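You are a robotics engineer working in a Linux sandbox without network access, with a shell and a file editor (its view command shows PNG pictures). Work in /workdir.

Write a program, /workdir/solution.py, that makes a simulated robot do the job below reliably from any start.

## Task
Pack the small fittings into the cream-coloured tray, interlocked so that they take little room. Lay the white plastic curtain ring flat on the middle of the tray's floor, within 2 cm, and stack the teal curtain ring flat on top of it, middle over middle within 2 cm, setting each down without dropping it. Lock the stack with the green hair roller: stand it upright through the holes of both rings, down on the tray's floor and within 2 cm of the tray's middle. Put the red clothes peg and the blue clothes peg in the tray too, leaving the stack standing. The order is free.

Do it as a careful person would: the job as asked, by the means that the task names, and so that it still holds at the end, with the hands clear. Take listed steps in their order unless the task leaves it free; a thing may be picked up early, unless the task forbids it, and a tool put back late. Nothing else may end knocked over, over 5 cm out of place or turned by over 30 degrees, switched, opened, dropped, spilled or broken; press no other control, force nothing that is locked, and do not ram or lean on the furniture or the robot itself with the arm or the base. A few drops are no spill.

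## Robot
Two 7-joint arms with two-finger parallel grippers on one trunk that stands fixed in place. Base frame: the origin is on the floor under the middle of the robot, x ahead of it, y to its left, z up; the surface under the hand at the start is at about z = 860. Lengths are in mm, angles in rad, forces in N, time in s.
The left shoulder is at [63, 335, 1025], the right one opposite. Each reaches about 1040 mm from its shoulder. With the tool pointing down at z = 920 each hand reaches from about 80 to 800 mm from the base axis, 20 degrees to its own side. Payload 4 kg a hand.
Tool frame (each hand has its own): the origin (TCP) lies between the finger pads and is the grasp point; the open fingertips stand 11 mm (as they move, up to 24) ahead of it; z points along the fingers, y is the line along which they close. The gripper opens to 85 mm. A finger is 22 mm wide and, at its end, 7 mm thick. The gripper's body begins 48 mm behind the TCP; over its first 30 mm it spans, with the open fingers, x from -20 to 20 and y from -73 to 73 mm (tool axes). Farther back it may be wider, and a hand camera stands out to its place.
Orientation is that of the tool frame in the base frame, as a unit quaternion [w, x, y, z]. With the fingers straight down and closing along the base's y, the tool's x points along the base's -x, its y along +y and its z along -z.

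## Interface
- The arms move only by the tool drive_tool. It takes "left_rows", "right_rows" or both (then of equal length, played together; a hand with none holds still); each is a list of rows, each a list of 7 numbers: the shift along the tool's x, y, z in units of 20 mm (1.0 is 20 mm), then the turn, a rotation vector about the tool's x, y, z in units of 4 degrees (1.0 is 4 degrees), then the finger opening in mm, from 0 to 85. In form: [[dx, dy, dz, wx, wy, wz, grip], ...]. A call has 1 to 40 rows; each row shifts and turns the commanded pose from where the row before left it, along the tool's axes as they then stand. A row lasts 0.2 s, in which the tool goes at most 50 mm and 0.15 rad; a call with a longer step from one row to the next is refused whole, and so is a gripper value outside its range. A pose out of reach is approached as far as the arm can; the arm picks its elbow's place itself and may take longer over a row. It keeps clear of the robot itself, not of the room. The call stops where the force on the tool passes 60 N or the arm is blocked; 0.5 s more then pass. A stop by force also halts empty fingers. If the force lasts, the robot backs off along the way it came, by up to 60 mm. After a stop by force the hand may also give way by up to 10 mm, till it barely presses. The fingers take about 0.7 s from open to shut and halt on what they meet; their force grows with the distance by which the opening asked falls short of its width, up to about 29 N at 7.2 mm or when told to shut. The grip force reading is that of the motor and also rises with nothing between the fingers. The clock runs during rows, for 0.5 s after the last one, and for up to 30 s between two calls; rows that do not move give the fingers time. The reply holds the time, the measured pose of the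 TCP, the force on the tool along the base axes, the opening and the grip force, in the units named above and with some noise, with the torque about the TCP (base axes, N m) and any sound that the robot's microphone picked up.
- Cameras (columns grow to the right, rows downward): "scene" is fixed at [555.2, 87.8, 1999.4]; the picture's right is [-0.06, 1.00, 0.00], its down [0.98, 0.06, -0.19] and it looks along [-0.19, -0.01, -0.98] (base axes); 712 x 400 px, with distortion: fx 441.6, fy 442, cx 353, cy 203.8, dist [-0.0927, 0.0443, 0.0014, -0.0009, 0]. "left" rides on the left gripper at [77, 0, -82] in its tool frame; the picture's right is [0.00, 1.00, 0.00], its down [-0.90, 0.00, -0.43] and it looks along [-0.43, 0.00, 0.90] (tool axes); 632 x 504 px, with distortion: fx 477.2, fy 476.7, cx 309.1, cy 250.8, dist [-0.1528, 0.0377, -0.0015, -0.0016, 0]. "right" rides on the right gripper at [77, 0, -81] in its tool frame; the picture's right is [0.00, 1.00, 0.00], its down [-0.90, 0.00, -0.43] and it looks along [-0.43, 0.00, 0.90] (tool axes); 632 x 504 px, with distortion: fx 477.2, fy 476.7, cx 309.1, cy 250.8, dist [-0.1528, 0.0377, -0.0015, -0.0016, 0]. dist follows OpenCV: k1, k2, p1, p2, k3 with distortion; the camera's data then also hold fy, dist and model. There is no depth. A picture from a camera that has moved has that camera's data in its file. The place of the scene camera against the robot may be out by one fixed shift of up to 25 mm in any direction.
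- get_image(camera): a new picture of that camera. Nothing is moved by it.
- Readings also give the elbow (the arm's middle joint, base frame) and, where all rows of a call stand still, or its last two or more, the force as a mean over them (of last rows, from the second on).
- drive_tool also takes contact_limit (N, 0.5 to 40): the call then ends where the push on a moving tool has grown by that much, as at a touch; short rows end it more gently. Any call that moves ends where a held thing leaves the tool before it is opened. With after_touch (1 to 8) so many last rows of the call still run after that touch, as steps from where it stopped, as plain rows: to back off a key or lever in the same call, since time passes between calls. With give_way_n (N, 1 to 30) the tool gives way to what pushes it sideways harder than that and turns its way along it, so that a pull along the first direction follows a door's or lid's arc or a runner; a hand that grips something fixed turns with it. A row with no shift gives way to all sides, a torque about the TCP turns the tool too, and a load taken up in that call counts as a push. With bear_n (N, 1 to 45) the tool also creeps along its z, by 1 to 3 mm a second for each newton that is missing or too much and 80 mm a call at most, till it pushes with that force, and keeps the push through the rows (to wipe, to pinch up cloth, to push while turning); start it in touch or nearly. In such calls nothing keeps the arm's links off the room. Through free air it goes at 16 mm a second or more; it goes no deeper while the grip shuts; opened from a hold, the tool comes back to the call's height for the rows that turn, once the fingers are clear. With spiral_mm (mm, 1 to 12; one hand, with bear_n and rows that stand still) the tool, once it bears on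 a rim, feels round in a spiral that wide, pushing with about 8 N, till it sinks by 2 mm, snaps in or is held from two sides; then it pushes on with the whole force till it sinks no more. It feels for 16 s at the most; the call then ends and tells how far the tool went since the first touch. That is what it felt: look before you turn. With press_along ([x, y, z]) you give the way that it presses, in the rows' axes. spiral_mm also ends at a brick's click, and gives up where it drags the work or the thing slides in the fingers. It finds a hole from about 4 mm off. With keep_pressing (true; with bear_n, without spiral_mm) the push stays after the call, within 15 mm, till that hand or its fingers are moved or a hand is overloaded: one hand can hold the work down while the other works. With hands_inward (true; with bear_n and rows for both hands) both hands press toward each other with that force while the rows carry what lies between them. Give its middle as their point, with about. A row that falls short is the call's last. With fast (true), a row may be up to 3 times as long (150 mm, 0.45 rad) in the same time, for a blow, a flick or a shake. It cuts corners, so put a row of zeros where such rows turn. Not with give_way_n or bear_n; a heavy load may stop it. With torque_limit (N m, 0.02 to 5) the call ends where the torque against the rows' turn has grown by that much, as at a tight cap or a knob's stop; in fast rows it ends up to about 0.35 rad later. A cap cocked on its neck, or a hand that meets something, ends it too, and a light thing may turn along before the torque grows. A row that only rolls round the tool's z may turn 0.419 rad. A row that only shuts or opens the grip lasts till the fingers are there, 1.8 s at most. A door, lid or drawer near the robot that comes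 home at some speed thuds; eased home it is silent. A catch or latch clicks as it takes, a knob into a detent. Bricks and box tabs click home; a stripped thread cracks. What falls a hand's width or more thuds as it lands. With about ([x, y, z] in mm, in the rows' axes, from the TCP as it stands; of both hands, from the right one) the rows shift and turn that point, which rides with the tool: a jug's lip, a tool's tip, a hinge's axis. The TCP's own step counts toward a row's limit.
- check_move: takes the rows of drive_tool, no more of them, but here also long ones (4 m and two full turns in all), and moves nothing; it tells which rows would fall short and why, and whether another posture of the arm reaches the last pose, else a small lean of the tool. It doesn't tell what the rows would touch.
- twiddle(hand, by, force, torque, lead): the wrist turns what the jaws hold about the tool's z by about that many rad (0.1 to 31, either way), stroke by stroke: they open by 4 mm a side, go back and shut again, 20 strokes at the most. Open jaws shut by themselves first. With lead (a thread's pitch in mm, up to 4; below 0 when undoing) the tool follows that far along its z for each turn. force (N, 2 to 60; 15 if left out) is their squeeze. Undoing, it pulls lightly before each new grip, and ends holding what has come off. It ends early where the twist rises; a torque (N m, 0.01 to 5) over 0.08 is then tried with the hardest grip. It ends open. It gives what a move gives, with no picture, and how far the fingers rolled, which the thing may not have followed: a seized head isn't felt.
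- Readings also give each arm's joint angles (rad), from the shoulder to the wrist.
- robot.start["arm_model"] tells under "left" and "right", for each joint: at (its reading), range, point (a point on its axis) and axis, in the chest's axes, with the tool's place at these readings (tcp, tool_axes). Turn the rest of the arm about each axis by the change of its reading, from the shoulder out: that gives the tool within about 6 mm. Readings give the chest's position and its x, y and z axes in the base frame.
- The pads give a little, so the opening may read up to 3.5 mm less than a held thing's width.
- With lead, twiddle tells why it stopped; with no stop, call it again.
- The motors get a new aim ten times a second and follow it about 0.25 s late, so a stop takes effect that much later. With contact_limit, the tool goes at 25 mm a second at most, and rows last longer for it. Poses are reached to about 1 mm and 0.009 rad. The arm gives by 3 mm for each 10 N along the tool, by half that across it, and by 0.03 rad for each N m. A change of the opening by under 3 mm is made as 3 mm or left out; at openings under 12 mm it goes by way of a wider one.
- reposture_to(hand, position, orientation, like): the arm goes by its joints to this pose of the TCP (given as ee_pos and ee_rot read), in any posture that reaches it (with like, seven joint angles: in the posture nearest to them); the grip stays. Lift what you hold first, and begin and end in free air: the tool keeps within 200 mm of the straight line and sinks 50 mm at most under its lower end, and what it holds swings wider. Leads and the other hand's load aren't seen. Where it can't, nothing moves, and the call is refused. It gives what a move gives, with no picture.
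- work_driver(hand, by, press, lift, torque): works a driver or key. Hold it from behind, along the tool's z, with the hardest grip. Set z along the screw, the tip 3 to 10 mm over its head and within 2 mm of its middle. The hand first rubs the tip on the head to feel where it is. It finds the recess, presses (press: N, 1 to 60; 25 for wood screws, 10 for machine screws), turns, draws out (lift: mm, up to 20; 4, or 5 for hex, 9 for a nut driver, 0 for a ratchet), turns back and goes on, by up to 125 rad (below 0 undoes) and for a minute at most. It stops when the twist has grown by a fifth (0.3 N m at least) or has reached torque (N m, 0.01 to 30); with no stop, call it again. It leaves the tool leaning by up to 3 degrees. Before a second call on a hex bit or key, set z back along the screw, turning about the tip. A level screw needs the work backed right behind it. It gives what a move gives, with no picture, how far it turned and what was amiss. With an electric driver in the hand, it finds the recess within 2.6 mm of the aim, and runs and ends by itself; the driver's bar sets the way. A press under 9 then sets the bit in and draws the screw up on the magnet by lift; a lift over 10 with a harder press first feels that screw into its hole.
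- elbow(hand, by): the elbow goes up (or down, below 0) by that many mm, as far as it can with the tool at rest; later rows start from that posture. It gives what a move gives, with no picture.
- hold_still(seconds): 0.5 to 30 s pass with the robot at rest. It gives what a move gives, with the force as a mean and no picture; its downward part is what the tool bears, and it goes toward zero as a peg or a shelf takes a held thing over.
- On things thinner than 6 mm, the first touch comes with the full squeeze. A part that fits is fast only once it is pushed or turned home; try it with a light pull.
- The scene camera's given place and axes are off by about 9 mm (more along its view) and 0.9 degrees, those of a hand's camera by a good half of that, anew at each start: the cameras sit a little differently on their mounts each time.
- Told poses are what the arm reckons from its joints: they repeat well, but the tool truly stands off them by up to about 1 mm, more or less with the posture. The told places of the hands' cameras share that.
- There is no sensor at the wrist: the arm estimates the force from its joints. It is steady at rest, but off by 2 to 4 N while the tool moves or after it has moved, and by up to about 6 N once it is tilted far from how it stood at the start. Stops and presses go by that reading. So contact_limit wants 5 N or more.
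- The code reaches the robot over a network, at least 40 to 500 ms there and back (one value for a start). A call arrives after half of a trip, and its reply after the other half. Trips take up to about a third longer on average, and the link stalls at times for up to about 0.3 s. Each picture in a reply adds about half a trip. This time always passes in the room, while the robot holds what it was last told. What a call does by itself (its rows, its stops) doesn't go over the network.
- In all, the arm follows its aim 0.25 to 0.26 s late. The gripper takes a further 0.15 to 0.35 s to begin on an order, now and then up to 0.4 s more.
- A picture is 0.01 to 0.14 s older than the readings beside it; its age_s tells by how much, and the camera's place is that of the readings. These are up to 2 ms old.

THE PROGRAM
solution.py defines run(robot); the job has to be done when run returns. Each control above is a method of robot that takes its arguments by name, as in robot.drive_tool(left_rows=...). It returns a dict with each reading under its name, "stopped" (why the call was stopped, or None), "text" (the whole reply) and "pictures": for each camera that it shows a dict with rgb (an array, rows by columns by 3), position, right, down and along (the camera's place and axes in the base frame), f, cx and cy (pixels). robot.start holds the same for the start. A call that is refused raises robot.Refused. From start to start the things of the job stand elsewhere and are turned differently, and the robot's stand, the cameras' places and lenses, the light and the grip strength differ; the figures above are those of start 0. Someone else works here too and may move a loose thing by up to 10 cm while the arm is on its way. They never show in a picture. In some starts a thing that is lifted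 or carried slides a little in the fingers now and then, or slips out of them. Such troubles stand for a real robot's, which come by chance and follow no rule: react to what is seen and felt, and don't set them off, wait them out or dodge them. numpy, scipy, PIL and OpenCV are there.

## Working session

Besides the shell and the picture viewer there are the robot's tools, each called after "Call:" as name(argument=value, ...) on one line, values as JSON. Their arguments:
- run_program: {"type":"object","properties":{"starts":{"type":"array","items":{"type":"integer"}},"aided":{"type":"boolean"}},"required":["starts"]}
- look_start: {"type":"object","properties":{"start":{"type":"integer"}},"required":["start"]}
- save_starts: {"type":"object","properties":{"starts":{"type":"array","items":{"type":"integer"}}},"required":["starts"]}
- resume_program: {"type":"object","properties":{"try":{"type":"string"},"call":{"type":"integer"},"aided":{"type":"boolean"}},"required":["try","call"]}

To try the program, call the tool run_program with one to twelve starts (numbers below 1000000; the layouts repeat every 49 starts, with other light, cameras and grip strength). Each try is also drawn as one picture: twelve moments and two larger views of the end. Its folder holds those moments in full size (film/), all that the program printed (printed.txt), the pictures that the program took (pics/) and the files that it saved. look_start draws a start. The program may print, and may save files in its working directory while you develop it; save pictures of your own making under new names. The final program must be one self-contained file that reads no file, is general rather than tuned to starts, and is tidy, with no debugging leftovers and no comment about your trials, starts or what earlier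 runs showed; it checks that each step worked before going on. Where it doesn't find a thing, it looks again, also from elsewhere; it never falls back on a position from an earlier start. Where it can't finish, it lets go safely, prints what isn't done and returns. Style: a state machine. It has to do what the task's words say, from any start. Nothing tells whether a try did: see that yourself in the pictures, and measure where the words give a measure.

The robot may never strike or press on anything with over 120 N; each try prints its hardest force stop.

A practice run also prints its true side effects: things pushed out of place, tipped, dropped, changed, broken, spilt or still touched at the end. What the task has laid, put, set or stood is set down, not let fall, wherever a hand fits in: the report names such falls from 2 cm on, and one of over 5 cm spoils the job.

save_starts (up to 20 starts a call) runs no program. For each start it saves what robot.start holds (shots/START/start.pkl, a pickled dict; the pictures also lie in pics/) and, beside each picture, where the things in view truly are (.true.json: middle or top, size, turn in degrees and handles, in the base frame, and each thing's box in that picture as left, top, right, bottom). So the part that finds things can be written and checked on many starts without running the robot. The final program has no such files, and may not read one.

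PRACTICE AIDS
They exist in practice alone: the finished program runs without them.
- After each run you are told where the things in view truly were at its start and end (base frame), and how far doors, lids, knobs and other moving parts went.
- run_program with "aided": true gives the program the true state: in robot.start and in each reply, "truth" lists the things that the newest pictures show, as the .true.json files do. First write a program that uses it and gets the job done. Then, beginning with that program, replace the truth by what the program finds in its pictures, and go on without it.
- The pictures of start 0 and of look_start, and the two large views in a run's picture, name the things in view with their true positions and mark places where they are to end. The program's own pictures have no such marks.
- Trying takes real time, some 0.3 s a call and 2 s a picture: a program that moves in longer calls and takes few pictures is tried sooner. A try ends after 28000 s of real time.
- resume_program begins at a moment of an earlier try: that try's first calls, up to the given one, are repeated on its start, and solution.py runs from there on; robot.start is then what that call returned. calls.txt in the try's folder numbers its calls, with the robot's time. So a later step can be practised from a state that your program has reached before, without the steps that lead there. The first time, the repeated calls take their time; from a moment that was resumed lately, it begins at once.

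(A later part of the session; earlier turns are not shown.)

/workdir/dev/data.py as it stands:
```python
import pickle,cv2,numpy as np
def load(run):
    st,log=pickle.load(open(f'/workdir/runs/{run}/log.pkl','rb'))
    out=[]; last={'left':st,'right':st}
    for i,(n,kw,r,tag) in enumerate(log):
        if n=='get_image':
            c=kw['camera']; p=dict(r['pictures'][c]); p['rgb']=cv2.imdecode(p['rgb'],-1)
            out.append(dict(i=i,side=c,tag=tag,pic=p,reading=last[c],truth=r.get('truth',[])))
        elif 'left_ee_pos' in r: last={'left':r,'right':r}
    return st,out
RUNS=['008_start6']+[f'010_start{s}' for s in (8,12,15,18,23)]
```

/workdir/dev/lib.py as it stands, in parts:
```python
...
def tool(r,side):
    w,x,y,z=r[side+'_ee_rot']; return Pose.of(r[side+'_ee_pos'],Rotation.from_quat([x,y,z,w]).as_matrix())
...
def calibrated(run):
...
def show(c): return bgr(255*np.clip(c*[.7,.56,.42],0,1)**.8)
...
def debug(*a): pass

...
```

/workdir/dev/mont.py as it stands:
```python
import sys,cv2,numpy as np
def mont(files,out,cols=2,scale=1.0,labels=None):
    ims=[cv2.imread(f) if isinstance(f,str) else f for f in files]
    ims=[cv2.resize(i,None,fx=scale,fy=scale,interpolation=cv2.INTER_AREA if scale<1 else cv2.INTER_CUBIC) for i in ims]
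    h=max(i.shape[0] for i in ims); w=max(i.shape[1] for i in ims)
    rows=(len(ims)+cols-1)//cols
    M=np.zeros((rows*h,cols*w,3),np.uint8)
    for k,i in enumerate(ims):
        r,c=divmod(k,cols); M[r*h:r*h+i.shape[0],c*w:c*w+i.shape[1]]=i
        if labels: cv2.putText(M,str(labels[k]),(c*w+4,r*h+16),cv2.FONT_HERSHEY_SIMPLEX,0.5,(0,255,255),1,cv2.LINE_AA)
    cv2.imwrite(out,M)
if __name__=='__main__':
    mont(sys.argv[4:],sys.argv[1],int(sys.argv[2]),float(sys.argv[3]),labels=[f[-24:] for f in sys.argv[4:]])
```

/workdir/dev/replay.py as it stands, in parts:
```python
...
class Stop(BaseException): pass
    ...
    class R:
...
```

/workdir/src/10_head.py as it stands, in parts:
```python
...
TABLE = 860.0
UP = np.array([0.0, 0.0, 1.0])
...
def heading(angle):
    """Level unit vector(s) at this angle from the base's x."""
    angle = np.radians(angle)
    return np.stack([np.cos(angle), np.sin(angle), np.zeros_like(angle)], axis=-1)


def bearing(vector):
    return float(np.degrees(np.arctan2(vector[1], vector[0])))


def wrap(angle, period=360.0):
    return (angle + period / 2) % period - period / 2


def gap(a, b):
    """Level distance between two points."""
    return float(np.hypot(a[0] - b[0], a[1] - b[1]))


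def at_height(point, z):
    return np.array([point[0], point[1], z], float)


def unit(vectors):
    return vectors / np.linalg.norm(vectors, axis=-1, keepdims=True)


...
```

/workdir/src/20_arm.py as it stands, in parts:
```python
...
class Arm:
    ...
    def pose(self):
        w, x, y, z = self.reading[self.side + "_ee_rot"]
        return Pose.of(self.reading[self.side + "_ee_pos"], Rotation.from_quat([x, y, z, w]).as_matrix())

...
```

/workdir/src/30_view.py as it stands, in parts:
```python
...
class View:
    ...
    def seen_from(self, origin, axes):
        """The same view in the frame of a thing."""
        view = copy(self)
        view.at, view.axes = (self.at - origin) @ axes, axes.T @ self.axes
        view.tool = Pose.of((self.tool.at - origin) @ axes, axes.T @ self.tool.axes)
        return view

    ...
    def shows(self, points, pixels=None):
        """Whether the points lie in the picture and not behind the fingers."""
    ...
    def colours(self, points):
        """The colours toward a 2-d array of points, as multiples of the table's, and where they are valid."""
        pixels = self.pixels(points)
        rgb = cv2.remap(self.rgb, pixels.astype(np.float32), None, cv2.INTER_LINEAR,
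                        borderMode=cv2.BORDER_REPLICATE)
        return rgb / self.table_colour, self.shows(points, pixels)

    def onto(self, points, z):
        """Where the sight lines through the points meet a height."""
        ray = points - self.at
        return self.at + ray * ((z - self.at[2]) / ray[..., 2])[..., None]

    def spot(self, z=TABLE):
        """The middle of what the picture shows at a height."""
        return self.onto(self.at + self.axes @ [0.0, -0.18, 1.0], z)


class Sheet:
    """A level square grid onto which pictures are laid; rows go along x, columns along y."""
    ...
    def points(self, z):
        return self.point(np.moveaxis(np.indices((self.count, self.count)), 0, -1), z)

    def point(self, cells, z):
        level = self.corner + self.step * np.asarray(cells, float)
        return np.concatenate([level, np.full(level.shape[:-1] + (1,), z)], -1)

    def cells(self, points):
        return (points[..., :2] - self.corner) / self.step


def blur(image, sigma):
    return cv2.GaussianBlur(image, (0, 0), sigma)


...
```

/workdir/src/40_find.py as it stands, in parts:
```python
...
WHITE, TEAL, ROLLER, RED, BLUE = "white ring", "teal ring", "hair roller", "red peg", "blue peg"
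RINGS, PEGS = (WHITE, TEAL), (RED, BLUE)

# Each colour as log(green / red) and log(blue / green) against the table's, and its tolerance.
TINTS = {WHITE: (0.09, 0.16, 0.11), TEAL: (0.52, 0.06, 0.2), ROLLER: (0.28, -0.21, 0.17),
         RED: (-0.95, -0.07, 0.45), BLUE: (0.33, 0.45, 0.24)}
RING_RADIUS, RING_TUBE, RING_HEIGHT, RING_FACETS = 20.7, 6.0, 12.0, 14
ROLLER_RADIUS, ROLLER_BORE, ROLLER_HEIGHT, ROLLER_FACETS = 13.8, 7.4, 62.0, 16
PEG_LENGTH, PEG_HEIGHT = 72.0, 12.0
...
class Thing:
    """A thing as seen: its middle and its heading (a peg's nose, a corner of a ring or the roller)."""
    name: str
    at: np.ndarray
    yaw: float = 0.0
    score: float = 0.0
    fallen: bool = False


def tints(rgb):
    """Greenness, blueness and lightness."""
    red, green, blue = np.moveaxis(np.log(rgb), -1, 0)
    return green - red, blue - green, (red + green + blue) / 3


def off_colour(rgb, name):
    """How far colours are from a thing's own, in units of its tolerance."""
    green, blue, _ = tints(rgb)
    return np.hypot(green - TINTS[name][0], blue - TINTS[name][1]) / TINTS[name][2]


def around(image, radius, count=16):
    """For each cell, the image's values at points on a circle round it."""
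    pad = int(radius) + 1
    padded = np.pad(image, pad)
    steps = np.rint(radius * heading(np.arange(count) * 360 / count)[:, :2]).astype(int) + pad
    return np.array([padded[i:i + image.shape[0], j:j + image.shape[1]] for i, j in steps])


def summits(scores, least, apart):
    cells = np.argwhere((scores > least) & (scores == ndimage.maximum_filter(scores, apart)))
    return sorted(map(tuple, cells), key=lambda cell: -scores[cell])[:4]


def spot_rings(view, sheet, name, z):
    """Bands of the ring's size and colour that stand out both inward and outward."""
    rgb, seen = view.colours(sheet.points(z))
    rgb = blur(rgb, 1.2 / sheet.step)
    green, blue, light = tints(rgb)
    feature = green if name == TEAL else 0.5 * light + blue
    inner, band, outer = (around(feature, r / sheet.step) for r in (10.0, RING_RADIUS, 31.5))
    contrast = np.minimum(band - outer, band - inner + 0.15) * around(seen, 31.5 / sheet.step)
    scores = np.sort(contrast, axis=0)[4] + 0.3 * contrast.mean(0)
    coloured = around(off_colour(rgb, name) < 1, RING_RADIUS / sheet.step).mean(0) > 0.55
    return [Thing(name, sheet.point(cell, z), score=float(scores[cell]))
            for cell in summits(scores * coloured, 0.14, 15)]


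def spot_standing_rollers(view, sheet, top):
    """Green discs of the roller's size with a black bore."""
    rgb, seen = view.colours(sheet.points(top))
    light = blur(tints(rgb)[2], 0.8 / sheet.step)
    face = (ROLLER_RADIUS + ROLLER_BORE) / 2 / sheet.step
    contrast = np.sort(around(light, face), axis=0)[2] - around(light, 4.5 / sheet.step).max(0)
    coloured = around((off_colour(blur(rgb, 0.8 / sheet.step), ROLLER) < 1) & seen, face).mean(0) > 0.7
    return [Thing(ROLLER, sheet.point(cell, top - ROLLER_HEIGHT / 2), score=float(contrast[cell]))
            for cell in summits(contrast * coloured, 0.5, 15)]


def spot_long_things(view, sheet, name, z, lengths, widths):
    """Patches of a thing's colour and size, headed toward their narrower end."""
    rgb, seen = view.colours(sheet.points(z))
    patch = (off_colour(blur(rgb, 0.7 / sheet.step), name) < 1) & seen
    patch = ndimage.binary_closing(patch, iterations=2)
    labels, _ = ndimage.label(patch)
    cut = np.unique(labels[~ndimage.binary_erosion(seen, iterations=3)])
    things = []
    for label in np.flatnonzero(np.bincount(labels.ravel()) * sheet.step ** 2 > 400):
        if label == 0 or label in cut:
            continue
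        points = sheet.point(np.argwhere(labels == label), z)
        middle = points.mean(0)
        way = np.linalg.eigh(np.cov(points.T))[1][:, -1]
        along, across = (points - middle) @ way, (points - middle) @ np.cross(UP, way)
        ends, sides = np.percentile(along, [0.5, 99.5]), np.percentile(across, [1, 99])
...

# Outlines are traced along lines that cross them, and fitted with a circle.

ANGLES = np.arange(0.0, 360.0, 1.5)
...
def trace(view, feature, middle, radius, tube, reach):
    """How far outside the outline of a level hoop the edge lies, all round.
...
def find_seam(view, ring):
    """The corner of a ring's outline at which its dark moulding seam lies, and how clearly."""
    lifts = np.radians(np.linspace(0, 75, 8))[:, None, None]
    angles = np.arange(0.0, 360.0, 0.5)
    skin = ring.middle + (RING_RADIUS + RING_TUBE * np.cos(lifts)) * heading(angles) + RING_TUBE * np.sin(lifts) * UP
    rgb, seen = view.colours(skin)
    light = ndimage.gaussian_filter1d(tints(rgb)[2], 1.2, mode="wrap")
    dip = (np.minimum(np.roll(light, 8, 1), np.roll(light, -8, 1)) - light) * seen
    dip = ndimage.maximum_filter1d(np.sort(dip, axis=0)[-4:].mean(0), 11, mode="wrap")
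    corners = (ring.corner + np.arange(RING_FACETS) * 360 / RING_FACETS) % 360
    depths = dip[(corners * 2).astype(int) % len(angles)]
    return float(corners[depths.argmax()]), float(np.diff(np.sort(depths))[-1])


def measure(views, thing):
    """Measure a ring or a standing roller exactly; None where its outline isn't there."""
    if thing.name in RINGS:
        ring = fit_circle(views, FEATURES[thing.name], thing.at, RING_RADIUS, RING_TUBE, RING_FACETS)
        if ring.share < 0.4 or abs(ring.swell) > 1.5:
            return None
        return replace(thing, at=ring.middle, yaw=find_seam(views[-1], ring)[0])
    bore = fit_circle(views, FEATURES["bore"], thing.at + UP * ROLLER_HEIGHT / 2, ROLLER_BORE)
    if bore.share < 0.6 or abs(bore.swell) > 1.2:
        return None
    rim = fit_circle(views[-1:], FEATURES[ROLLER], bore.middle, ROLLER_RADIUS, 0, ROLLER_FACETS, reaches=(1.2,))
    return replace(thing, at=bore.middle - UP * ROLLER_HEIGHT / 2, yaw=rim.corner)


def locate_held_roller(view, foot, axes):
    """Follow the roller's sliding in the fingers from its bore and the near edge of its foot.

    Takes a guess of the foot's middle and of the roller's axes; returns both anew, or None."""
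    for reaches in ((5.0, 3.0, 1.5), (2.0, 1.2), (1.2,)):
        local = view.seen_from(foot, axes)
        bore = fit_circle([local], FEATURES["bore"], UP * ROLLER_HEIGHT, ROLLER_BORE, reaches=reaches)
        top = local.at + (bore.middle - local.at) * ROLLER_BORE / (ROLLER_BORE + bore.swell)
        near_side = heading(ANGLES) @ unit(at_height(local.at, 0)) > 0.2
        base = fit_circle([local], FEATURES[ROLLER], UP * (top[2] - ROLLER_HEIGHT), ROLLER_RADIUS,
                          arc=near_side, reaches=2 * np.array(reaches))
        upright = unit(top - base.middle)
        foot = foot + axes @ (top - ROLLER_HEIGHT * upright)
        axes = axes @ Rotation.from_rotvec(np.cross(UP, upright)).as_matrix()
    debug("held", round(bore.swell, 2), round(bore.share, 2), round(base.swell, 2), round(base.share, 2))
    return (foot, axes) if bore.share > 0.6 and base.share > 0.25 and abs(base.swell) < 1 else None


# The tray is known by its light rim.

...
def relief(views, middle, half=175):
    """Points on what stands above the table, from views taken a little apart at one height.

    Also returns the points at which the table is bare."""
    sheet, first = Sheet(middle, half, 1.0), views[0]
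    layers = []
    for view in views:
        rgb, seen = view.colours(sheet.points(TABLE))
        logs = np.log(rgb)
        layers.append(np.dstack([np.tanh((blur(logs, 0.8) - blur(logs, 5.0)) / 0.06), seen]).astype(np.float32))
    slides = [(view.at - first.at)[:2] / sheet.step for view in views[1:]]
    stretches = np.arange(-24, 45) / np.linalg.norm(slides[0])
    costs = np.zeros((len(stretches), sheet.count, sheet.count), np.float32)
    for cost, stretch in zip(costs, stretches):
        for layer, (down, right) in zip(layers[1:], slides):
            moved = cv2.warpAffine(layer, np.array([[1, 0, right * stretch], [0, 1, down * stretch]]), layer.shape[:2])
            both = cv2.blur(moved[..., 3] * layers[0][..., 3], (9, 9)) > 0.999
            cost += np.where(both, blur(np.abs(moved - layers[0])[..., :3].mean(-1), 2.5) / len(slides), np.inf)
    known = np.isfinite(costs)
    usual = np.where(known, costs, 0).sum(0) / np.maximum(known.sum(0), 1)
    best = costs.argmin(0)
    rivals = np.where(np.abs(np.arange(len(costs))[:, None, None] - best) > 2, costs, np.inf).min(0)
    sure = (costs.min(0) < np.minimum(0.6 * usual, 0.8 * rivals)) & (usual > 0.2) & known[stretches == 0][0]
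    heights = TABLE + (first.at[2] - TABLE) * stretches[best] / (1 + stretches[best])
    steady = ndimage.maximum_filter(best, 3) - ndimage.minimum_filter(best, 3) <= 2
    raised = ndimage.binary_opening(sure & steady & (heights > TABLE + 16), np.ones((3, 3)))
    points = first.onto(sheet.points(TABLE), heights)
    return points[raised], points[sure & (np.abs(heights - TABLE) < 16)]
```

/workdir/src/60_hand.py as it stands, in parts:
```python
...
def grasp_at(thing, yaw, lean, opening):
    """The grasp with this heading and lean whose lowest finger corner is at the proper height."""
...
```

View /workdir/view/a.png

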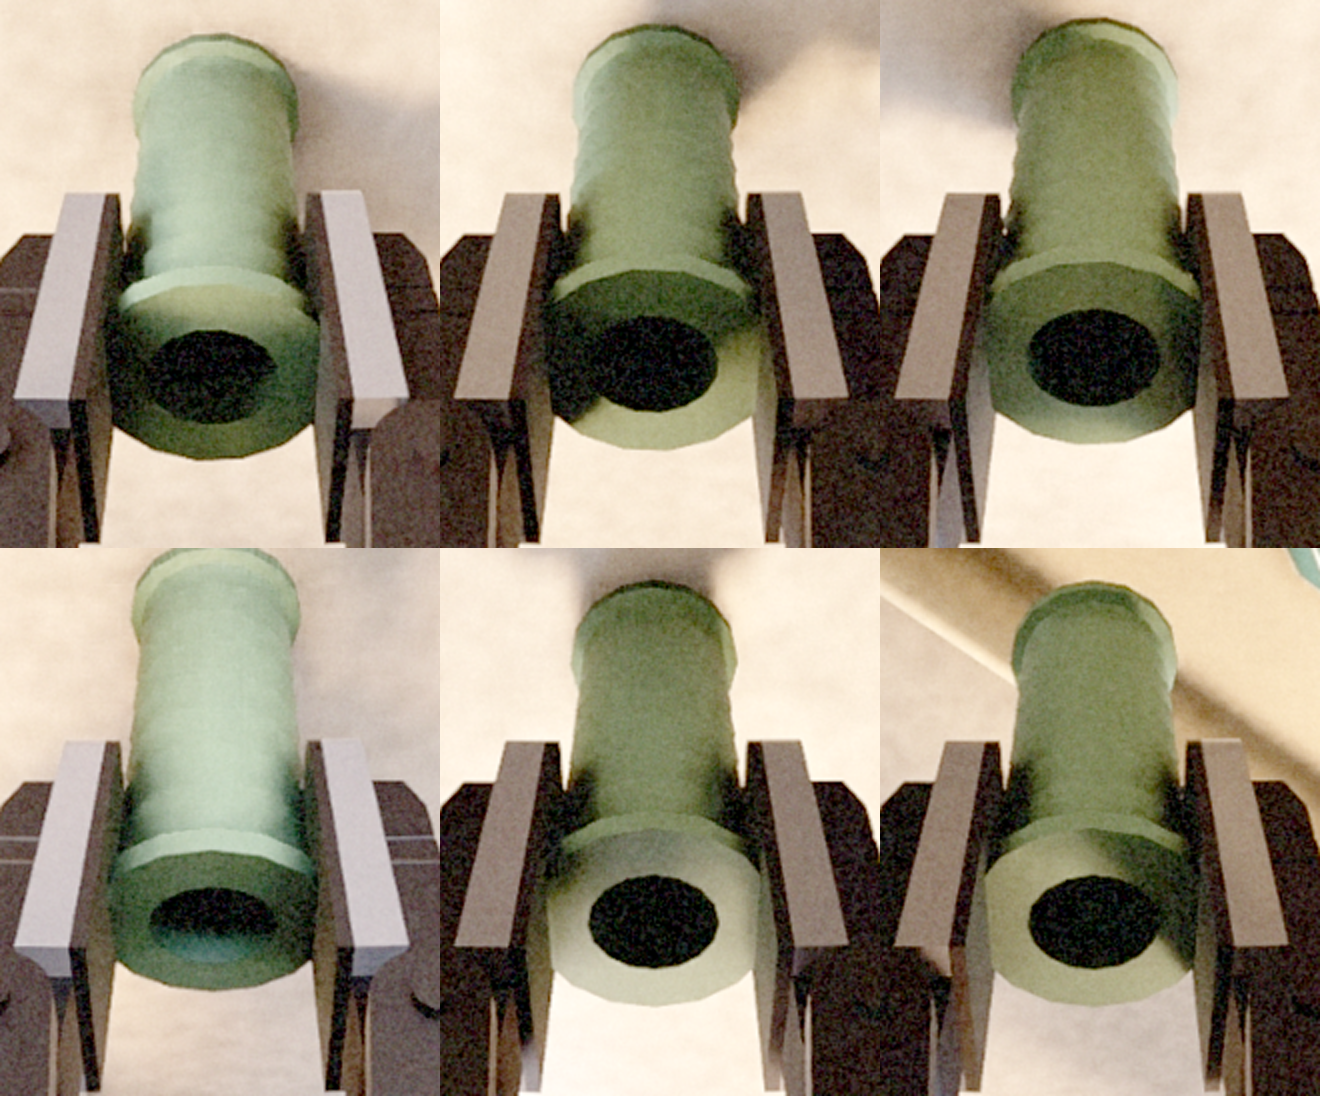

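```bash
cd /workdir && grep -n "" runs/011_start25/debug.txt | sed -n 1,50p | cut -c1-260
```

```text
1:[0] UNFOLD None
2:[9] SURVEY None
3:[35] wall -637.00 <tray [372.   51.5 864. ] y175 s1.00> <red peg [ 358.3 -520.3  867. ] y148 s0.28> <blue peg [ 541.2 -340.   867. ] y174 s0.50> <teal ring [461.5 324.1 866. ] y0 s0.71> <hair roller [515.9 159.5 891. ] y0 s1.76>
4:[35] CHECK None
5:[43] tray <tray [372.   51.5 864. ] y175 s1.00>
6:[43] CHOOSE None
7:[43] INSPECT red peg
8:[54] GRASP red peg
9:[57] grasp <red peg [ 356.9 -521.6  867. ] y149 s0.58> ([ 348.9 -509.7  891.9] y149 p0 r14) o30 room6
10:[61] width 0.00
11:[63] RECOVER red peg
12:[63] CHECK red peg
13:[71] tray <tray [372.1  51.4 864. ] y175 s1.00>
14:[71] CHOOSE red peg
15:[71] INSPECT red peg
16:[86] GRASP red peg
17:[89] grasp <red peg [ 452.  -513.3  867. ] y148 s0.61> ([ 441.  -506.3  887.3] y148 p0 r0) o23 room0
18:[94] width 11.50
19:[95] PLACE red peg
20:[95] placing <red peg [367.   -4.3 870. ] y175 s0.61> ([353.8  -3.1 890.1] y175 p0 r0) o22 room4
21:[99] set down True 1.10 11.50
22:[101] CHECK red peg
23:[108] tray <tray [372.2  51.4 864. ] y175 s1.00> <red peg [368.3  -4.4 871. ] y175 s0.52>
24:[108] CHOOSE red peg
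25:[108] INSPECT blue peg
26:[115] GRASP blue peg
27:[117] grasp <blue peg [ 542.2 -341.   867. ] y174 s0.52> ([ 529.3 -339.6  887.3] y174 p0 r0) o30 room49
28:[121] width 12.00
29:[122] PLACE blue peg
30:[122] placing <blue peg [377.4 107.1 870. ] y175 s0.52> ([365.  108.3 891. ] y175 p0 r0) o22 room5
31:[126] set down True 0.90 12.00
32:[128] CHECK blue peg
33:[135] tray <tray [372.1  51.3 864. ] y175 s1.00> <red peg [368.2  -4.6 871. ] y175 s0.54>
34:[135] CHOOSE blue peg
35:[135] SURVEY blue peg
36:[173] wall -637.00 <tray [372.   51.4 864. ] y175 s1.00> <teal ring [461.5 324.1 866. ] y0 s0.71> <hair roller [517.  160.1 889.3] y-10 s1.58> <red peg [368.2  -4.6 871. ] y175 s0.54> <blue peg [375.9 117.5 867. ] y177 s0.34> <white ring [ 706.1 -290.6  866
37:[173] CHECK blue peg
38:[181] tray <tray [370.8  51.8 864. ] y175 s1.00> <red peg [368.6  -3.6 871. ] y175 s0.52>
39:[181] CHOOSE blue peg
40:[181] SURVEY blue peg
41:[210] wall -637.00 <tray [372.   51.6 864. ] y175 s1.00> <teal ring [461.5 324.1 866. ] y0 s0.71> <hair roller [518.3 161.2 887.3] y9 s1.44> <red peg [368.6  -3.6 871. ] y175 s0.52> <white ring [ 706.1 -290.6  866. ] y0 s0.46>
42:[210] CHECK blue peg
43:[218] tray <tray [370.9  51.7 864. ] y175 s1.00> <red peg [368.7  -3.9 871. ] y175 s0.52>
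44:[218] CHOOSE blue peg
45:[218] SURVEY blue peg
46:[255] wall -637.00 <tray [371.9  51.5 864. ] y175 s1.00> <teal ring [461.5 324.1 866. ] y0 s0.71> <hair roller [513.4 159.7 892.3] y10 s1.45> <red peg [368.7  -3.9 871. ] y175 s0.52> <white ring [ 706.1 -290.6  866. ] y0 s0.46> <blue peg [375.5 117.6 867. ]
47:[255] CHECK blue peg
48:[263] tray <tray [370.8  51.8 864. ] y175 s1.00> <red peg [368.6  -3.8 871. ] y175 s0.55>
49:[263] CHOOSE blue peg
50:[263] SURVEY blue peg
```

```bash
cd /workdir && cat > /tmp/p.py <<'E'
from lib import *
o=calibrated('011_start25')
ims=[]
def panel(v,at):
    sh=Sheet(at,50,0.5); rgb,ok=v.colours(sh.points(at[2])); g,b,l=tints(blur(rgb,1.0))
    def gray(a,lo,hi): return np.repeat(np.clip((a-lo)/(hi-lo)*255,0,255).astype('u1')[...,None],3,2)
    print(np.percentile(g+b,[1,25,50,75,90,95,99]),np.percentile(l,[1,5,50,90]))
    return np.vstack([show(rgb),gray(g+b,-.3,1.0),gray(l,-2,.5)])
for d in o:
    if d['i'] in range(108,117) and d['view'].shows(np.array([542,-341,867.])) and len(ims)<1: ims.append(panel(d['view'],np.array([542,-341,867.])))
    if d['i'] in (130,134,176,180,213) : ims.append(panel(d['view'],np.array([377,107,871.])))
print([d['i'] for d in o][:60])
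mont(ims,'view/a.png',6,1)
E
dev/py /tmp/p.py
```

```text
[-0.14 -0.03 -0.01  0.02  0.28  0.48  0.59] [-2.34 -1.45  0.03  0.12]
[-0.47 -0.27 -0.2  -0.12 -0.08  0.27  0.34] [-1.65 -1.42 -0.3   0.16]
[-0.48 -0.27 -0.2  -0.12 -0.07  0.23  0.33] [-1.76 -1.47 -0.38  0.08]
[-0.48 -0.33 -0.24 -0.15 -0.1   0.41  0.63] [-1.55 -1.3  -0.36  0.1 ]
[-0.47 -0.33 -0.23 -0.15 -0.09  0.42  0.65] [-1.57 -1.28 -0.34  0.11]
[-0.49 -0.34 -0.23 -0.14 -0.08  0.43  0.63] [-1.49 -1.28 -0.3   0.15]
[10, 12, 14, 17, 19, 23, 25, 27, 29, 32, 38, 40, 42, 49, 51, 53, 56, 66, 68, 70, 74, 76, 78, 81, 83, 85, 88, 103, 105, 107, 110, 112, 114, 116, 130, 132, 134, 140, 143, 145, 148, 152, 158, 161, 163, 166, 170, 176, 178, 180, 185, 187, 189, 191, 194, 198, 200, 202, 205, 207]
```

View /workdir/view/a.png

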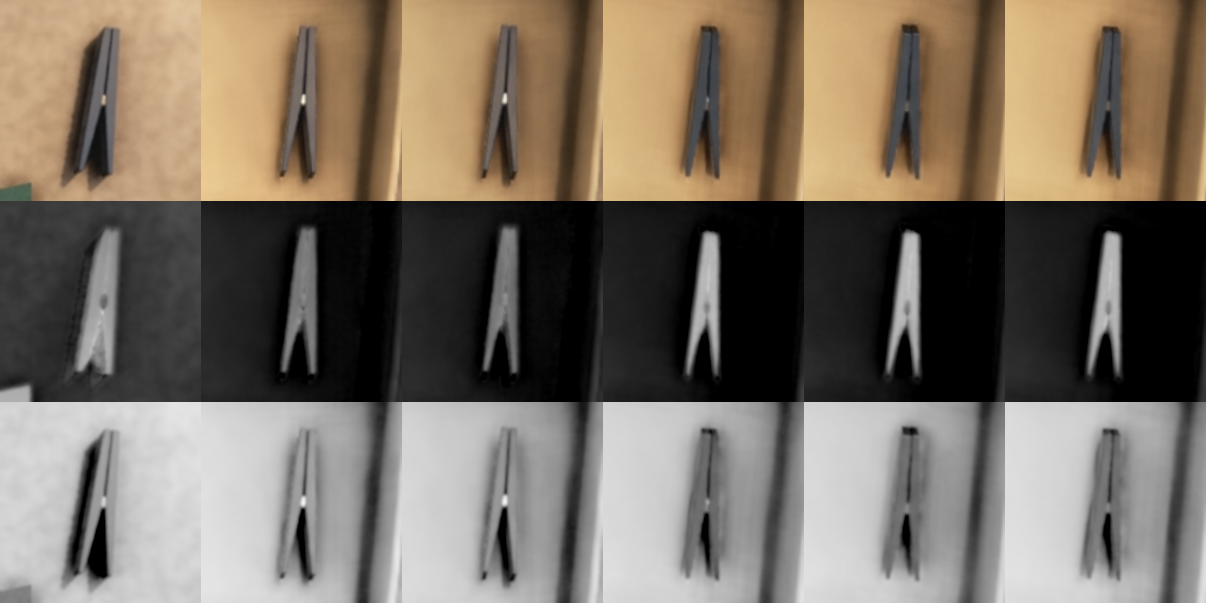

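```bash
cd /workdir && cat > /tmp/r.py <<'E'
from lib import *
from scipy.sparse.csgraph import connected_components
import scipy.sparse as sp
S=[]
for run in ['011_start0','011_start25']:
    o=calibrated(run)
    seen=set()
    for a,b,c in zip(o,o[1:],o[2:]):
        va,vb,vc=a['view'],b['view'],c['view']
        if a['side']==b['side']==c['side'] and abs(gap(va.tool.at,vb.tool.at)-30)<3 and abs(gap(va.tool.at,vc.tool.at)-30)<3 and va.tool.at[2]>1100:
            key=(a['side'],)+tuple(np.rint(va.tool.at[:2]/15).astype(int))+(round(va.tool.yaw/15),)
            if key in seen: continue
            seen.add(key)
            mid=va.tool.at+50*heading(va.tool.yaw)
            raised,bare=relief([va,vb,vc],mid)
            S.append((run,a['i'],mid,raised))
            if len(raised)==0: continue
            pr=cKDTree(raised*[1,1,.3]).query_pairs(4,output_type='ndarray')
            n,lab=connected_components(sp.coo_matrix((np.ones(len(pr)),pr.T),shape=(len(raised),)*2),directed=False)
            print(run,a['i'],mid[:2].round(),' '.join(f"[{(lab==k).sum()}:{raised[lab==k,0].mean():.0f},{raised[lab==k,1].mean():.0f},{raised[lab==k,2].max():.0f}]" for k in range(n) if raised[lab==k,2].max()>936))
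E
dev/py /tmp/r.py
```

```text
011_start0 38 [398.  19.] [15:251,74,1033]
011_start0 48 [ 504. -424.] 
011_start0 68 [398.  19.] [25:305,36,1006] [9:340,116,1055] [15:333,94,1026] [37:473,37,956]
011_start0 75 [ 438. -194.] 
011_start0 94 [400.  19.] [9:306,30,999] [9:316,87,995] [9:328,138,1029] [9:424,87,944] [12:431,94,956]
011_start0 137 [400.  18.] [26:253,4,1013] [9:272,30,997] [15:308,-8,1064] [22:430,1,946] [2:434,-2,939] [18:375,31,1047] [12:429,-9,997]
011_start0 147 [652. 513.] [12:667,369,937]
011_start0 155 [400.  18.] [23:386,-52,979] [9:402,7,1000] [41:370,49,1058]
011_start0 165 [626. 574.] [37:488,568,1034]
011_start0 173 [398.  20.] [9:320,99,1028] [9:302,43,964] [9:314,46,974]
011_start0 197 [651. 500.] [1090:657,353,938] [1750:719,372,938]
011_start0 249 [ 527. -154.] 
011_start0 269 [398.  20.] [16:253,-50,951] [6:254,-44,957] [9:282,26,1059]
011_start0 279 [592. 364.] [4621:657,261,955] [1879:655,350,943] [8:669,292,955] [83:671,289,985] [3:695,269,937]
011_start0 306 [399.  18.] [15:314,40,938] [19:340,128,978]
011_start0 339 [482. 564.] 
011_start0 376 [482. 564.] 
011_start0 416 [399.  20.] [18:374,63,970] [7:417,38,936]
011_start0 423 [480. 566.] 
011_start0 463 [399.  19.] [36:282,-39,1060] [12:279,-21,1050] [61:472,6,938] [3:470,17,938]
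011_start0 471 [477. 566.] [14:518,547,1047] [9:519,554,1047] [1882:475,567,938]
011_start25 38 [372.  52.] [38:316,-2,948] [18:373,62,966]
011_start25 49 [ 358. -520.] [57:307,-425,974]
011_start25 66 [372.  52.] [45:343,-6,983]
011_start25 81 [ 452. -512.] 
011_start25 103 [372.  52.] [14089:360,37,936] [2:304,48,936] [1:321,54,936] [14:451,27,960]
011_start25 110 [ 542. -340.] 
011_start25 176 [372.  51.] [12224:387,36,936] [4:371,-17,936] [14:341,121,1010] [9:395,109,936] [2:422,-44,936] [2:430,-4,943] [27:436,-5,936]
011_start25 341 [372.  51.] [12:374,41,1021]
```

```bash
cd /workdir && cat > /tmp/w.py <<'E'
from lib import *
ims=[]
for run in ['011_start0','011_start25']:
    o=calibrated(run); R=[d['view'] for d in o if d['side']=='right'][:5]
    sh=Sheet((400,-600),150,1.0); im,ok=R[0].colours(sh.points(860)); im=show(im*(.6+.4*ok[...,None]))
    for y in (-580,-600,-630,-650,-680,-700): cv2.line(im,(int(y+750),0),(int(y+750),30),(0,0,255),1)
    ims.append(im)
v=R[4]; sh=Sheet((704,-294),150,1.0); im,ok=v.colours(sh.points(866)); ims.append(show(im*(.6+.4*ok[...,None])))
print(spot(v,WHITE,(704,-294),100), spot(v,WHITE,v.spot(),330), v.spot())
g,b,l=tints(blur(im,1.2)); c=150
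for r in (10,20.7,31.5): print(r,around(g,r)[:,c,c],around(b,r)[:,c,c],around(l,r)[:,c,c],sep='\n')
mont(ims,'view/a.png',3,1.3)
E
dev/py /tmp/w.py
```

```text
[] [] [ 489.31 -233.45  860.  ]
10
[-0.13 -0.17 -0.16 -0.12 -0.11 -0.11 -0.11 -0.1  -0.11 -0.13 -0.14 -0.14 -0.17 -0.15 -0.13 -0.12]
[-0.14 -0.18 -0.19 -0.13 -0.11 -0.1  -0.12 -0.11 -0.11 -0.12 -0.15 -0.17 -0.2  -0.17 -0.12 -0.09]
[-1.09 -1.23 -1.2  -1.01 -0.84 -0.7  -0.7  -0.61 -0.62 -0.74 -0.8  -0.87 -1.07 -1.06 -1.   -0.96]
20.7
[ 0.06  0.04  0.04  0.05  0.07  0.06  0.01 -0.04 -0.06  0.02  0.02  0.03  0.05  0.07  0.07  0.08]
[ 0.06  0.04  0.04  0.05  0.06  0.06  0.   -0.2  -0.35  0.02  0.    0.04  0.06  0.07  0.07  0.08]
[ 0.18  0.11  0.12  0.13  0.2   0.18  0.03 -0.09 -0.13 -0.06  0.03  0.08  0.12  0.2   0.21  0.26]
31.5
[-0.07 -0.06 -0.08 -0.09 -0.08 -0.11 -0.07 -0.03 -0.03 -0.11 -0.07 -0.06 -0.05 -0.06 -0.07 -0.06]
[-0.05 -0.05 -0.07 -0.08 -0.08 -0.12 -0.33 -0.35 -0.36 -0.08 -0.07 -0.04 -0.03 -0.03 -0.05 -0.04]
[-0.23 -0.19 -0.35 -0.42 -0.45 -0.74 -0.22 -0.03 -0.04 -1.31 -0.55 -0.44 -0.41 -0.42 -0.34 -0.22]
```

View /workdir/view/a.png

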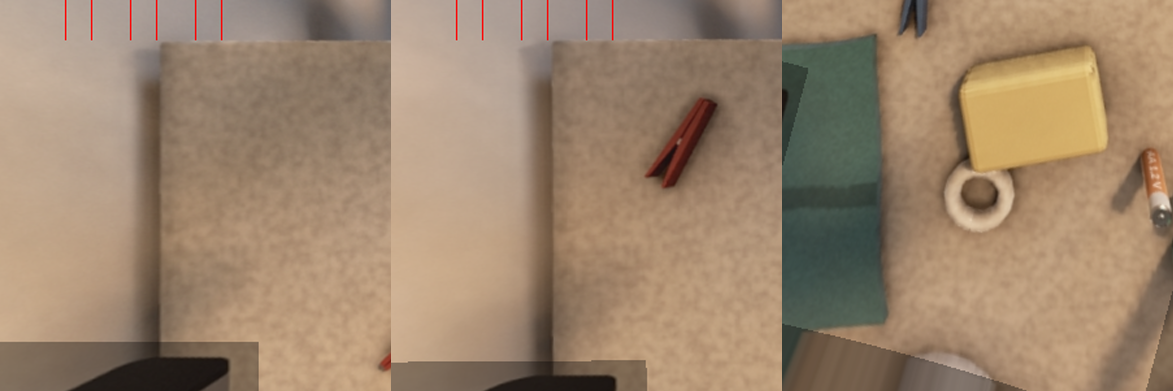

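```bash
cd /workdir && cp -r src /tmp/src_v1 && python3 - <<'E'
import re
p='src/40_find.py'; s=open(p).read()

# colours
a=s.index("# Each colour as log"); b=s.index("RING_RADIUS, RING_TUBE")
s=s[:a]+'''# Each colour against the table's, as log(green / red) + i log(blue / green).
TINTS = {WHITE: 0.09 + 0.16j, TEAL: 0.52 + 0.06j, ROLLER: 0.28 - 0.21j, RED: -0.95 - 0.07j, BLUE: 0.33 + 0.45j}
'''+s[b:]
s=s.replace('''    """A thing as seen: its middle and its heading (a peg's nose, a corner of a ring or the roller)."""''',
'''    """A thing as seen: its middle and its heading (a peg's nose, a corner of a ring or the roller).

    A fallen roller lies on its side, a fallen ring lies aslant on something."""''')
a=s.index("def off_colour"); b=s.index("def around")
s=s[:a]+'''def likeness(rgb, name):
    """How fully colours are a thing's own (1 at full), with or without the cast of the light round about."""
    green, blue, _ = tints(rgb)
    cast = [cv2.medianBlur(np.rint(np.clip(part, -0.15, 0.15) * 200 + 30).astype(np.uint8), 81) / 200 - 0.15
            for part in (green, blue)]
    ratios = np.array([green + 1j * blue, green - cast[0] + 1j * (blue - cast[1])]) / TINTS[name]
    return (ratios.real - np.abs(ratios.imag)).max(0)


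'''+s[b:]
a=s.index("def spot_rings"); b=s.index("# Outlines are traced")
s=s[:a]+'''def spot_rings(view, sheet, name, z):
    """Bands of the ring's size and colour that stand out both inward and outward."""
    rgb, seen = view.colours(sheet.points(z))
    rgb = blur(rgb, 1.2)
    green, blue, light = tints(rgb)
    feature = green if name == TEAL else 0.5 * light + blue
    inner, band, outer = (around(feature, radius) for radius in (10.0, RING_RADIUS, 31.5))
    contrast = np.minimum(band - outer, band - inner + 0.15) * around(seen, 31.5)
    scores = np.sort(contrast, axis=0)[4] + 0.3 * contrast.mean(0)
    like = likeness(rgb, name)
    coloured = around((like > 0.35) & (like < 2.3), RING_RADIUS).mean(0) > 0.55
    return [Thing(name, sheet.point(cell, z), score=float(scores[cell]))
            for cell in summits(scores * coloured, 0.14, 15)]


def spot_standing_rollers(view, sheet, top):
    """Green discs of the roller's size with a black bore."""
    rgb, seen = view.colours(sheet.points(top))
    rgb = blur(rgb, 0.8)
    light, face = tints(rgb)[2], (ROLLER_RADIUS + ROLLER_BORE) / 2
    contrast = np.sort(around(light, face), axis=0)[2] - around(light, 4.5).max(0)
    coloured = around((likeness(rgb, ROLLER) > 0.35) & seen, face).mean(0) > 0.7
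    return [Thing(ROLLER, sheet.point(cell, top - ROLLER_HEIGHT / 2), score=float(contrast[cell]))
            for cell in summits(contrast * coloured, 0.5, 15)]


def long_shape(name):
    """The length of a peg or a lying roller, and its half widths at the tail and at the nose."""
    return (ROLLER_HEIGHT, 13.5, 13.5) if name == ROLLER else (PEG_LENGTH, 9.0, 4.5)


def shape_match(like, sheet, thing):
    """How well a long thing's outline fits a map of its colour."""
    length, tail, nose = long_shape(thing.name)
    along, across = np.mgrid[-50:51, -28:29].astype(float)
    half = np.interp(along, (-length / 2, length / 2), (tail, nose))
    shape = np.clip(np.minimum(length / 2 - np.abs(along), half - np.abs(across)) / 4 + 0.7, 0, 1)
    points = thing.at + np.dstack([along, across]) @ heading(np.array([thing.yaw, thing.yaw + 90]))
    patch = ndimage.map_coordinates(like, np.moveaxis(sheet.cells(points), -1, 0), order=1)
    return float(np.corrcoef(shape.ravel(), patch.ravel())[0, 1])


def spot_long_things(view, sheet, name, z):
    """Patches of a peg's or a lying roller's colour and shape."""
    rgb, seen = view.colours(sheet.points(z))
    like = likeness(blur(rgb, 0.7), name) * seen
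    border = ~ndimage.binary_erosion(seen, iterations=3)
    length, tail, _ = long_shape(name)
    things = []
    for least in (0.3, 0.45, 0.6):
        labels, _ = ndimage.label(ndimage.binary_closing(like > least, iterations=2))
        for label in np.setdiff1d(np.flatnonzero(np.bincount(labels.ravel()) > 400), np.r_[0, labels[border]]):
            points = sheet.point(np.argwhere(labels == label), z)
            middle = points.mean(0)
            way = np.linalg.eigh(np.cov(points.T))[1][:, -1]
            ends = np.percentile((points - middle) @ way, [0.5, 99.5])
            sides = np.percentile((points - middle) @ np.cross(UP, way), [1, 99])
            if -9 < np.ptp(ends) - length < 18 and np.ptp(sides) < 2 * tail + 12:
                ramp = np.clip(like / least - 0.5, 0, 1)
                for end in (way, -way):
                    thing = Thing(name, middle + way * ends.mean(), bearing(end), fallen=name == ROLLER)
                    things.append(replace(thing, score=shape_match(ramp, sheet, thing)))
    things = sorted((thing for thing in things if thing.score > 0.7), key=lambda thing: -thing.score)
    return [thing for i, thing in enumerate(things) if all(gap(thing.at, other.at) > 20 for other in things[:i])]


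def spot(view, name, middle, half, base=TABLE):
    """Whatever looks like the named thing in a square round a point, lying at a height."""
    sheet = Sheet(middle, half, 1.0)
    if name in RINGS:
        return spot_rings(view, sheet, name, base + RING_HEIGHT / 2)
    if name in PEGS:
        return spot_long_things(view, sheet, name, base + PEG_HEIGHT / 2 + 1)
    return spot_standing_rollers(view, sheet, base + ROLLER_HEIGHT) or spot_long_things(view, sheet, name, base + 12)


'''+s[b:]

a=s.index("def locate_held_roller"); b=s.index("# The tray is known by")
s=s[:a]+'''def tracked(before, seen):
    """A ring or roller as seen anew, headed by the same one of its many corners as before."""
    facets = ROLLER_FACETS if seen.name == ROLLER else RING_FACETS
    return replace(seen, yaw=before.yaw + wrap(seen.yaw - before.yaw, 360 / facets))


def locate_held_roller(view, foot, axes):
    """Follow the roller's sliding in the fingers by its foot's near edge, its head's far edge and its bore.

    Takes a guess of the foot's middle and of the roller's axes; returns both anew, or None."""
    view = copy(view)
    view.opening = 85.0
    moved, likely = np.zeros(4), np.array([4.0, 4.0, 4.0, 2.0]) ** -2.0
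    for reach in (10.0, 6.0, 3.0, 1.5, 1.2):
        local = view.seen_from(foot, axes)
        near, hinge = heading(ANGLES) @ unit(at_height(local.at, 0)), local.tool.axes[:, 1]
        parts = []
        for z, radius, arc in ((0.0, ROLLER_RADIUS, near > 0.2), (ROLLER_HEIGHT, ROLLER_RADIUS, near < -0.75),
                               (ROLLER_HEIGHT, ROLLER_BORE, np.full(len(near), reach < 4))):
            outward, distance, strength = trace(local, lambda rgb: -rgb[..., 0], UP * z, radius, 0, reach)
            swing = np.cross(hinge, UP * z + radius * heading(ANGLES) - local.tool.at) * np.radians(1)
            sure = np.minimum(strength / (np.percentile(strength[arc], 60) + 1e-9), 1) ** 2 if arc.any() else near
            parts.append(np.c_[outward, (outward * swing).sum(1), distance, sure / max(arc.sum(), 1)][arc])
        design, distance, sure = np.split(np.concatenate(parts), [4, 5], axis=1)
        weights = sure = 150 * sure[:, 0]
        for scale in (0.5 * reach, 0.25 * reach, 0.12 * reach, 0.12 * reach):
            weighted = design.T * weights / reach ** 2
            change = np.linalg.solve(weighted @ design + np.diag(likely), weighted @ distance[:, 0] - likely * moved)
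            weights = sure / (1 + ((distance[:, 0] - design @ change) / scale) ** 2)
        moved += change
        spin = Rotation.from_rotvec(view.tool.axes[:, 1] * change[3], degrees=True).as_matrix()
        foot, axes = view.tool.at + spin @ (foot - view.tool.at) + axes @ change[:3], spin @ axes
    shares = [np.mean(np.abs(part[:, 4] - part[:, :4] @ change) < 0.35) for part in parts]
    debug("held", np.array(shares) * 100, moved)
    return (foot, axes) if shares[0] > 0.65 and max(shares[1:]) > 0.6 else None


'''+s[b:]

s=s.replace('''    points = first.onto(sheet.points(TABLE), heights)
    return points[raised], points[sure & (np.abs(heights - TABLE) < 16)]''','''    labels, _ = ndimage.label(raised)
    raised &= np.bincount(labels.ravel())[labels] > np.where(heights > TABLE + 75, 100, 40)
    points = first.onto(sheet.points(TABLE), heights)
    return points[raised], points[sure & (np.abs(heights - TABLE) < 16)]''')
s=s.replace('''        if ring.share < 0.4 or abs(ring.swell) > 1.5:
            return None
        return replace(thing, at=ring.middle, yaw=find_seam(views[-1], ring)[0])''','''        if ring.share < 0.4 or abs(ring.swell) > 1.5:
            return None
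        return replace(thing, at=ring.middle, yaw=find_seam(views[-1], ring))''')
s=s.replace("moulding seam lies, and how clearly.","moulding seam lies.").replace('''    depths = dip[(corners * 2).astype(int) % len(angles)]
    return float(corners[depths.argmax()]), float(np.diff(np.sort(depths))[-1])''','''    return float(corners[dip[(corners * 2).astype(int) % len(angles)].argmax()])''')
open(p,'w').write(s)
E
cat > /tmp/h2.py <<'E'
from lib import *
import lib
lib.debug=lambda *a: print('   ',*a)
o=calibrated('011_start0')
D={d['i']:d for d in o}
for i,pitch in ((358,0),(405,0),(452,0),(492,-10),(522,0),(526,0),(528,0)):
    v=D[i]['view']; t=v.tool
    g=grasp_at(Thing(ROLLER,np.array([0,0,891.])),0,(pitch,0),42)
    foot=(g.thing.at-UP*31-g.pose.at)@g.pose.axes
    print(i)
    for off in ([0,0,0],[6,0,0],[-4,0,-6]):
        r=locate_held_roller(v,t.at+t.axes@(foot+off),t.axes@g.pose.axes.T)
        if r: print('      ->',(r[0]-t.at)@t.axes-foot)
E
dev/py /tmp/h2.py
```

```text
358
    held [ 91.35 100.    89.58] [ 1.12 -0.37  0.1   0.59]
      -> [-0.47 -0.37 -0.1 ]
    held [ 91.35 100.    90.42] [ 6.84 -0.37  0.34  0.45]
      -> [-0.39 -0.37 -0.28]
    held [ 91.35 100.    89.58] [-2.89 -0.37 -5.81  0.59]
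      -> [-0.45 -0.37 -0.12]
405
    held [ 93.27 100.    85.42] [ 0.27 -0.95 -0.01  0.11]
      -> [-0.14 -0.95  0.01]
    held [ 93.27 100.    76.67] [ 5.46 -0.94  0.62 -0.4 ]
      -> [ 0.07 -0.94 -0.55]
    held [ 93.27 100.    85.83] [-3.76 -0.95 -5.93  0.09]
      -> [-0.12 -0.95 -0.03]
452
    held [ 99.04 100.   100.  ] [-0.21  1.17  0.2   0.28]
      -> [ 0.52  1.17 -0.21]
    held [ 99.04 100.   100.  ] [5.57 1.17 0.39 0.17]
      -> [ 0.58  1.17 -0.36]
    held [ 99.04 100.   100.  ] [-4.23  1.17 -5.7   0.27]
      -> [ 0.53  1.17 -0.24]
492
    held [100.   100.    76.67] [1.28 0.48 0.26 0.05]
      -> [-1.26  0.48 -0.04]
    held [100.   100.    76.25] [ 6.91  0.49  1.51 -0.09]
      -> [-1.21  0.49 -0.17]
    held [100.   100.    75.83] [-1.61  0.48 -6.28  0.05]
      -> [-1.24  0.48 -0.06]
522
    held [67.62 65.45 42.5 ] [ 1.19 -0.57 -6.15 -3.17]
      -> [-5.   -0.57  5.96]
    held [61.9  58.18 47.92] [ 6.21 -0.6  -5.12 -3.69]
    held [100.   100.    98.33] [-1.64 -0.4  -5.93  0.05]
      -> [-2.26 -0.4  -0.06]
526
    held [74.29 52.73 32.5 ] [ 1.21 -0.24 -5.63 -3.61]
    held [39.05 21.82 42.08] [ 3.55 -3.97 -0.15 -2.62]
    held [ 89.42 100.    92.08] [-0.78  0.47 -5.93  0.21]
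      -> [-2.95  0.47 -0.04]
528
    held [27.62 36.36 44.58] [-2.17 -6.86  0.77  0.14]
    held [31.43 52.73 35.83] [-2.14 -2.58  4.06 -0.36]
    held [22.12 25.45 35.  ] [-7.08 -5.6  -4.49 -0.66]
```

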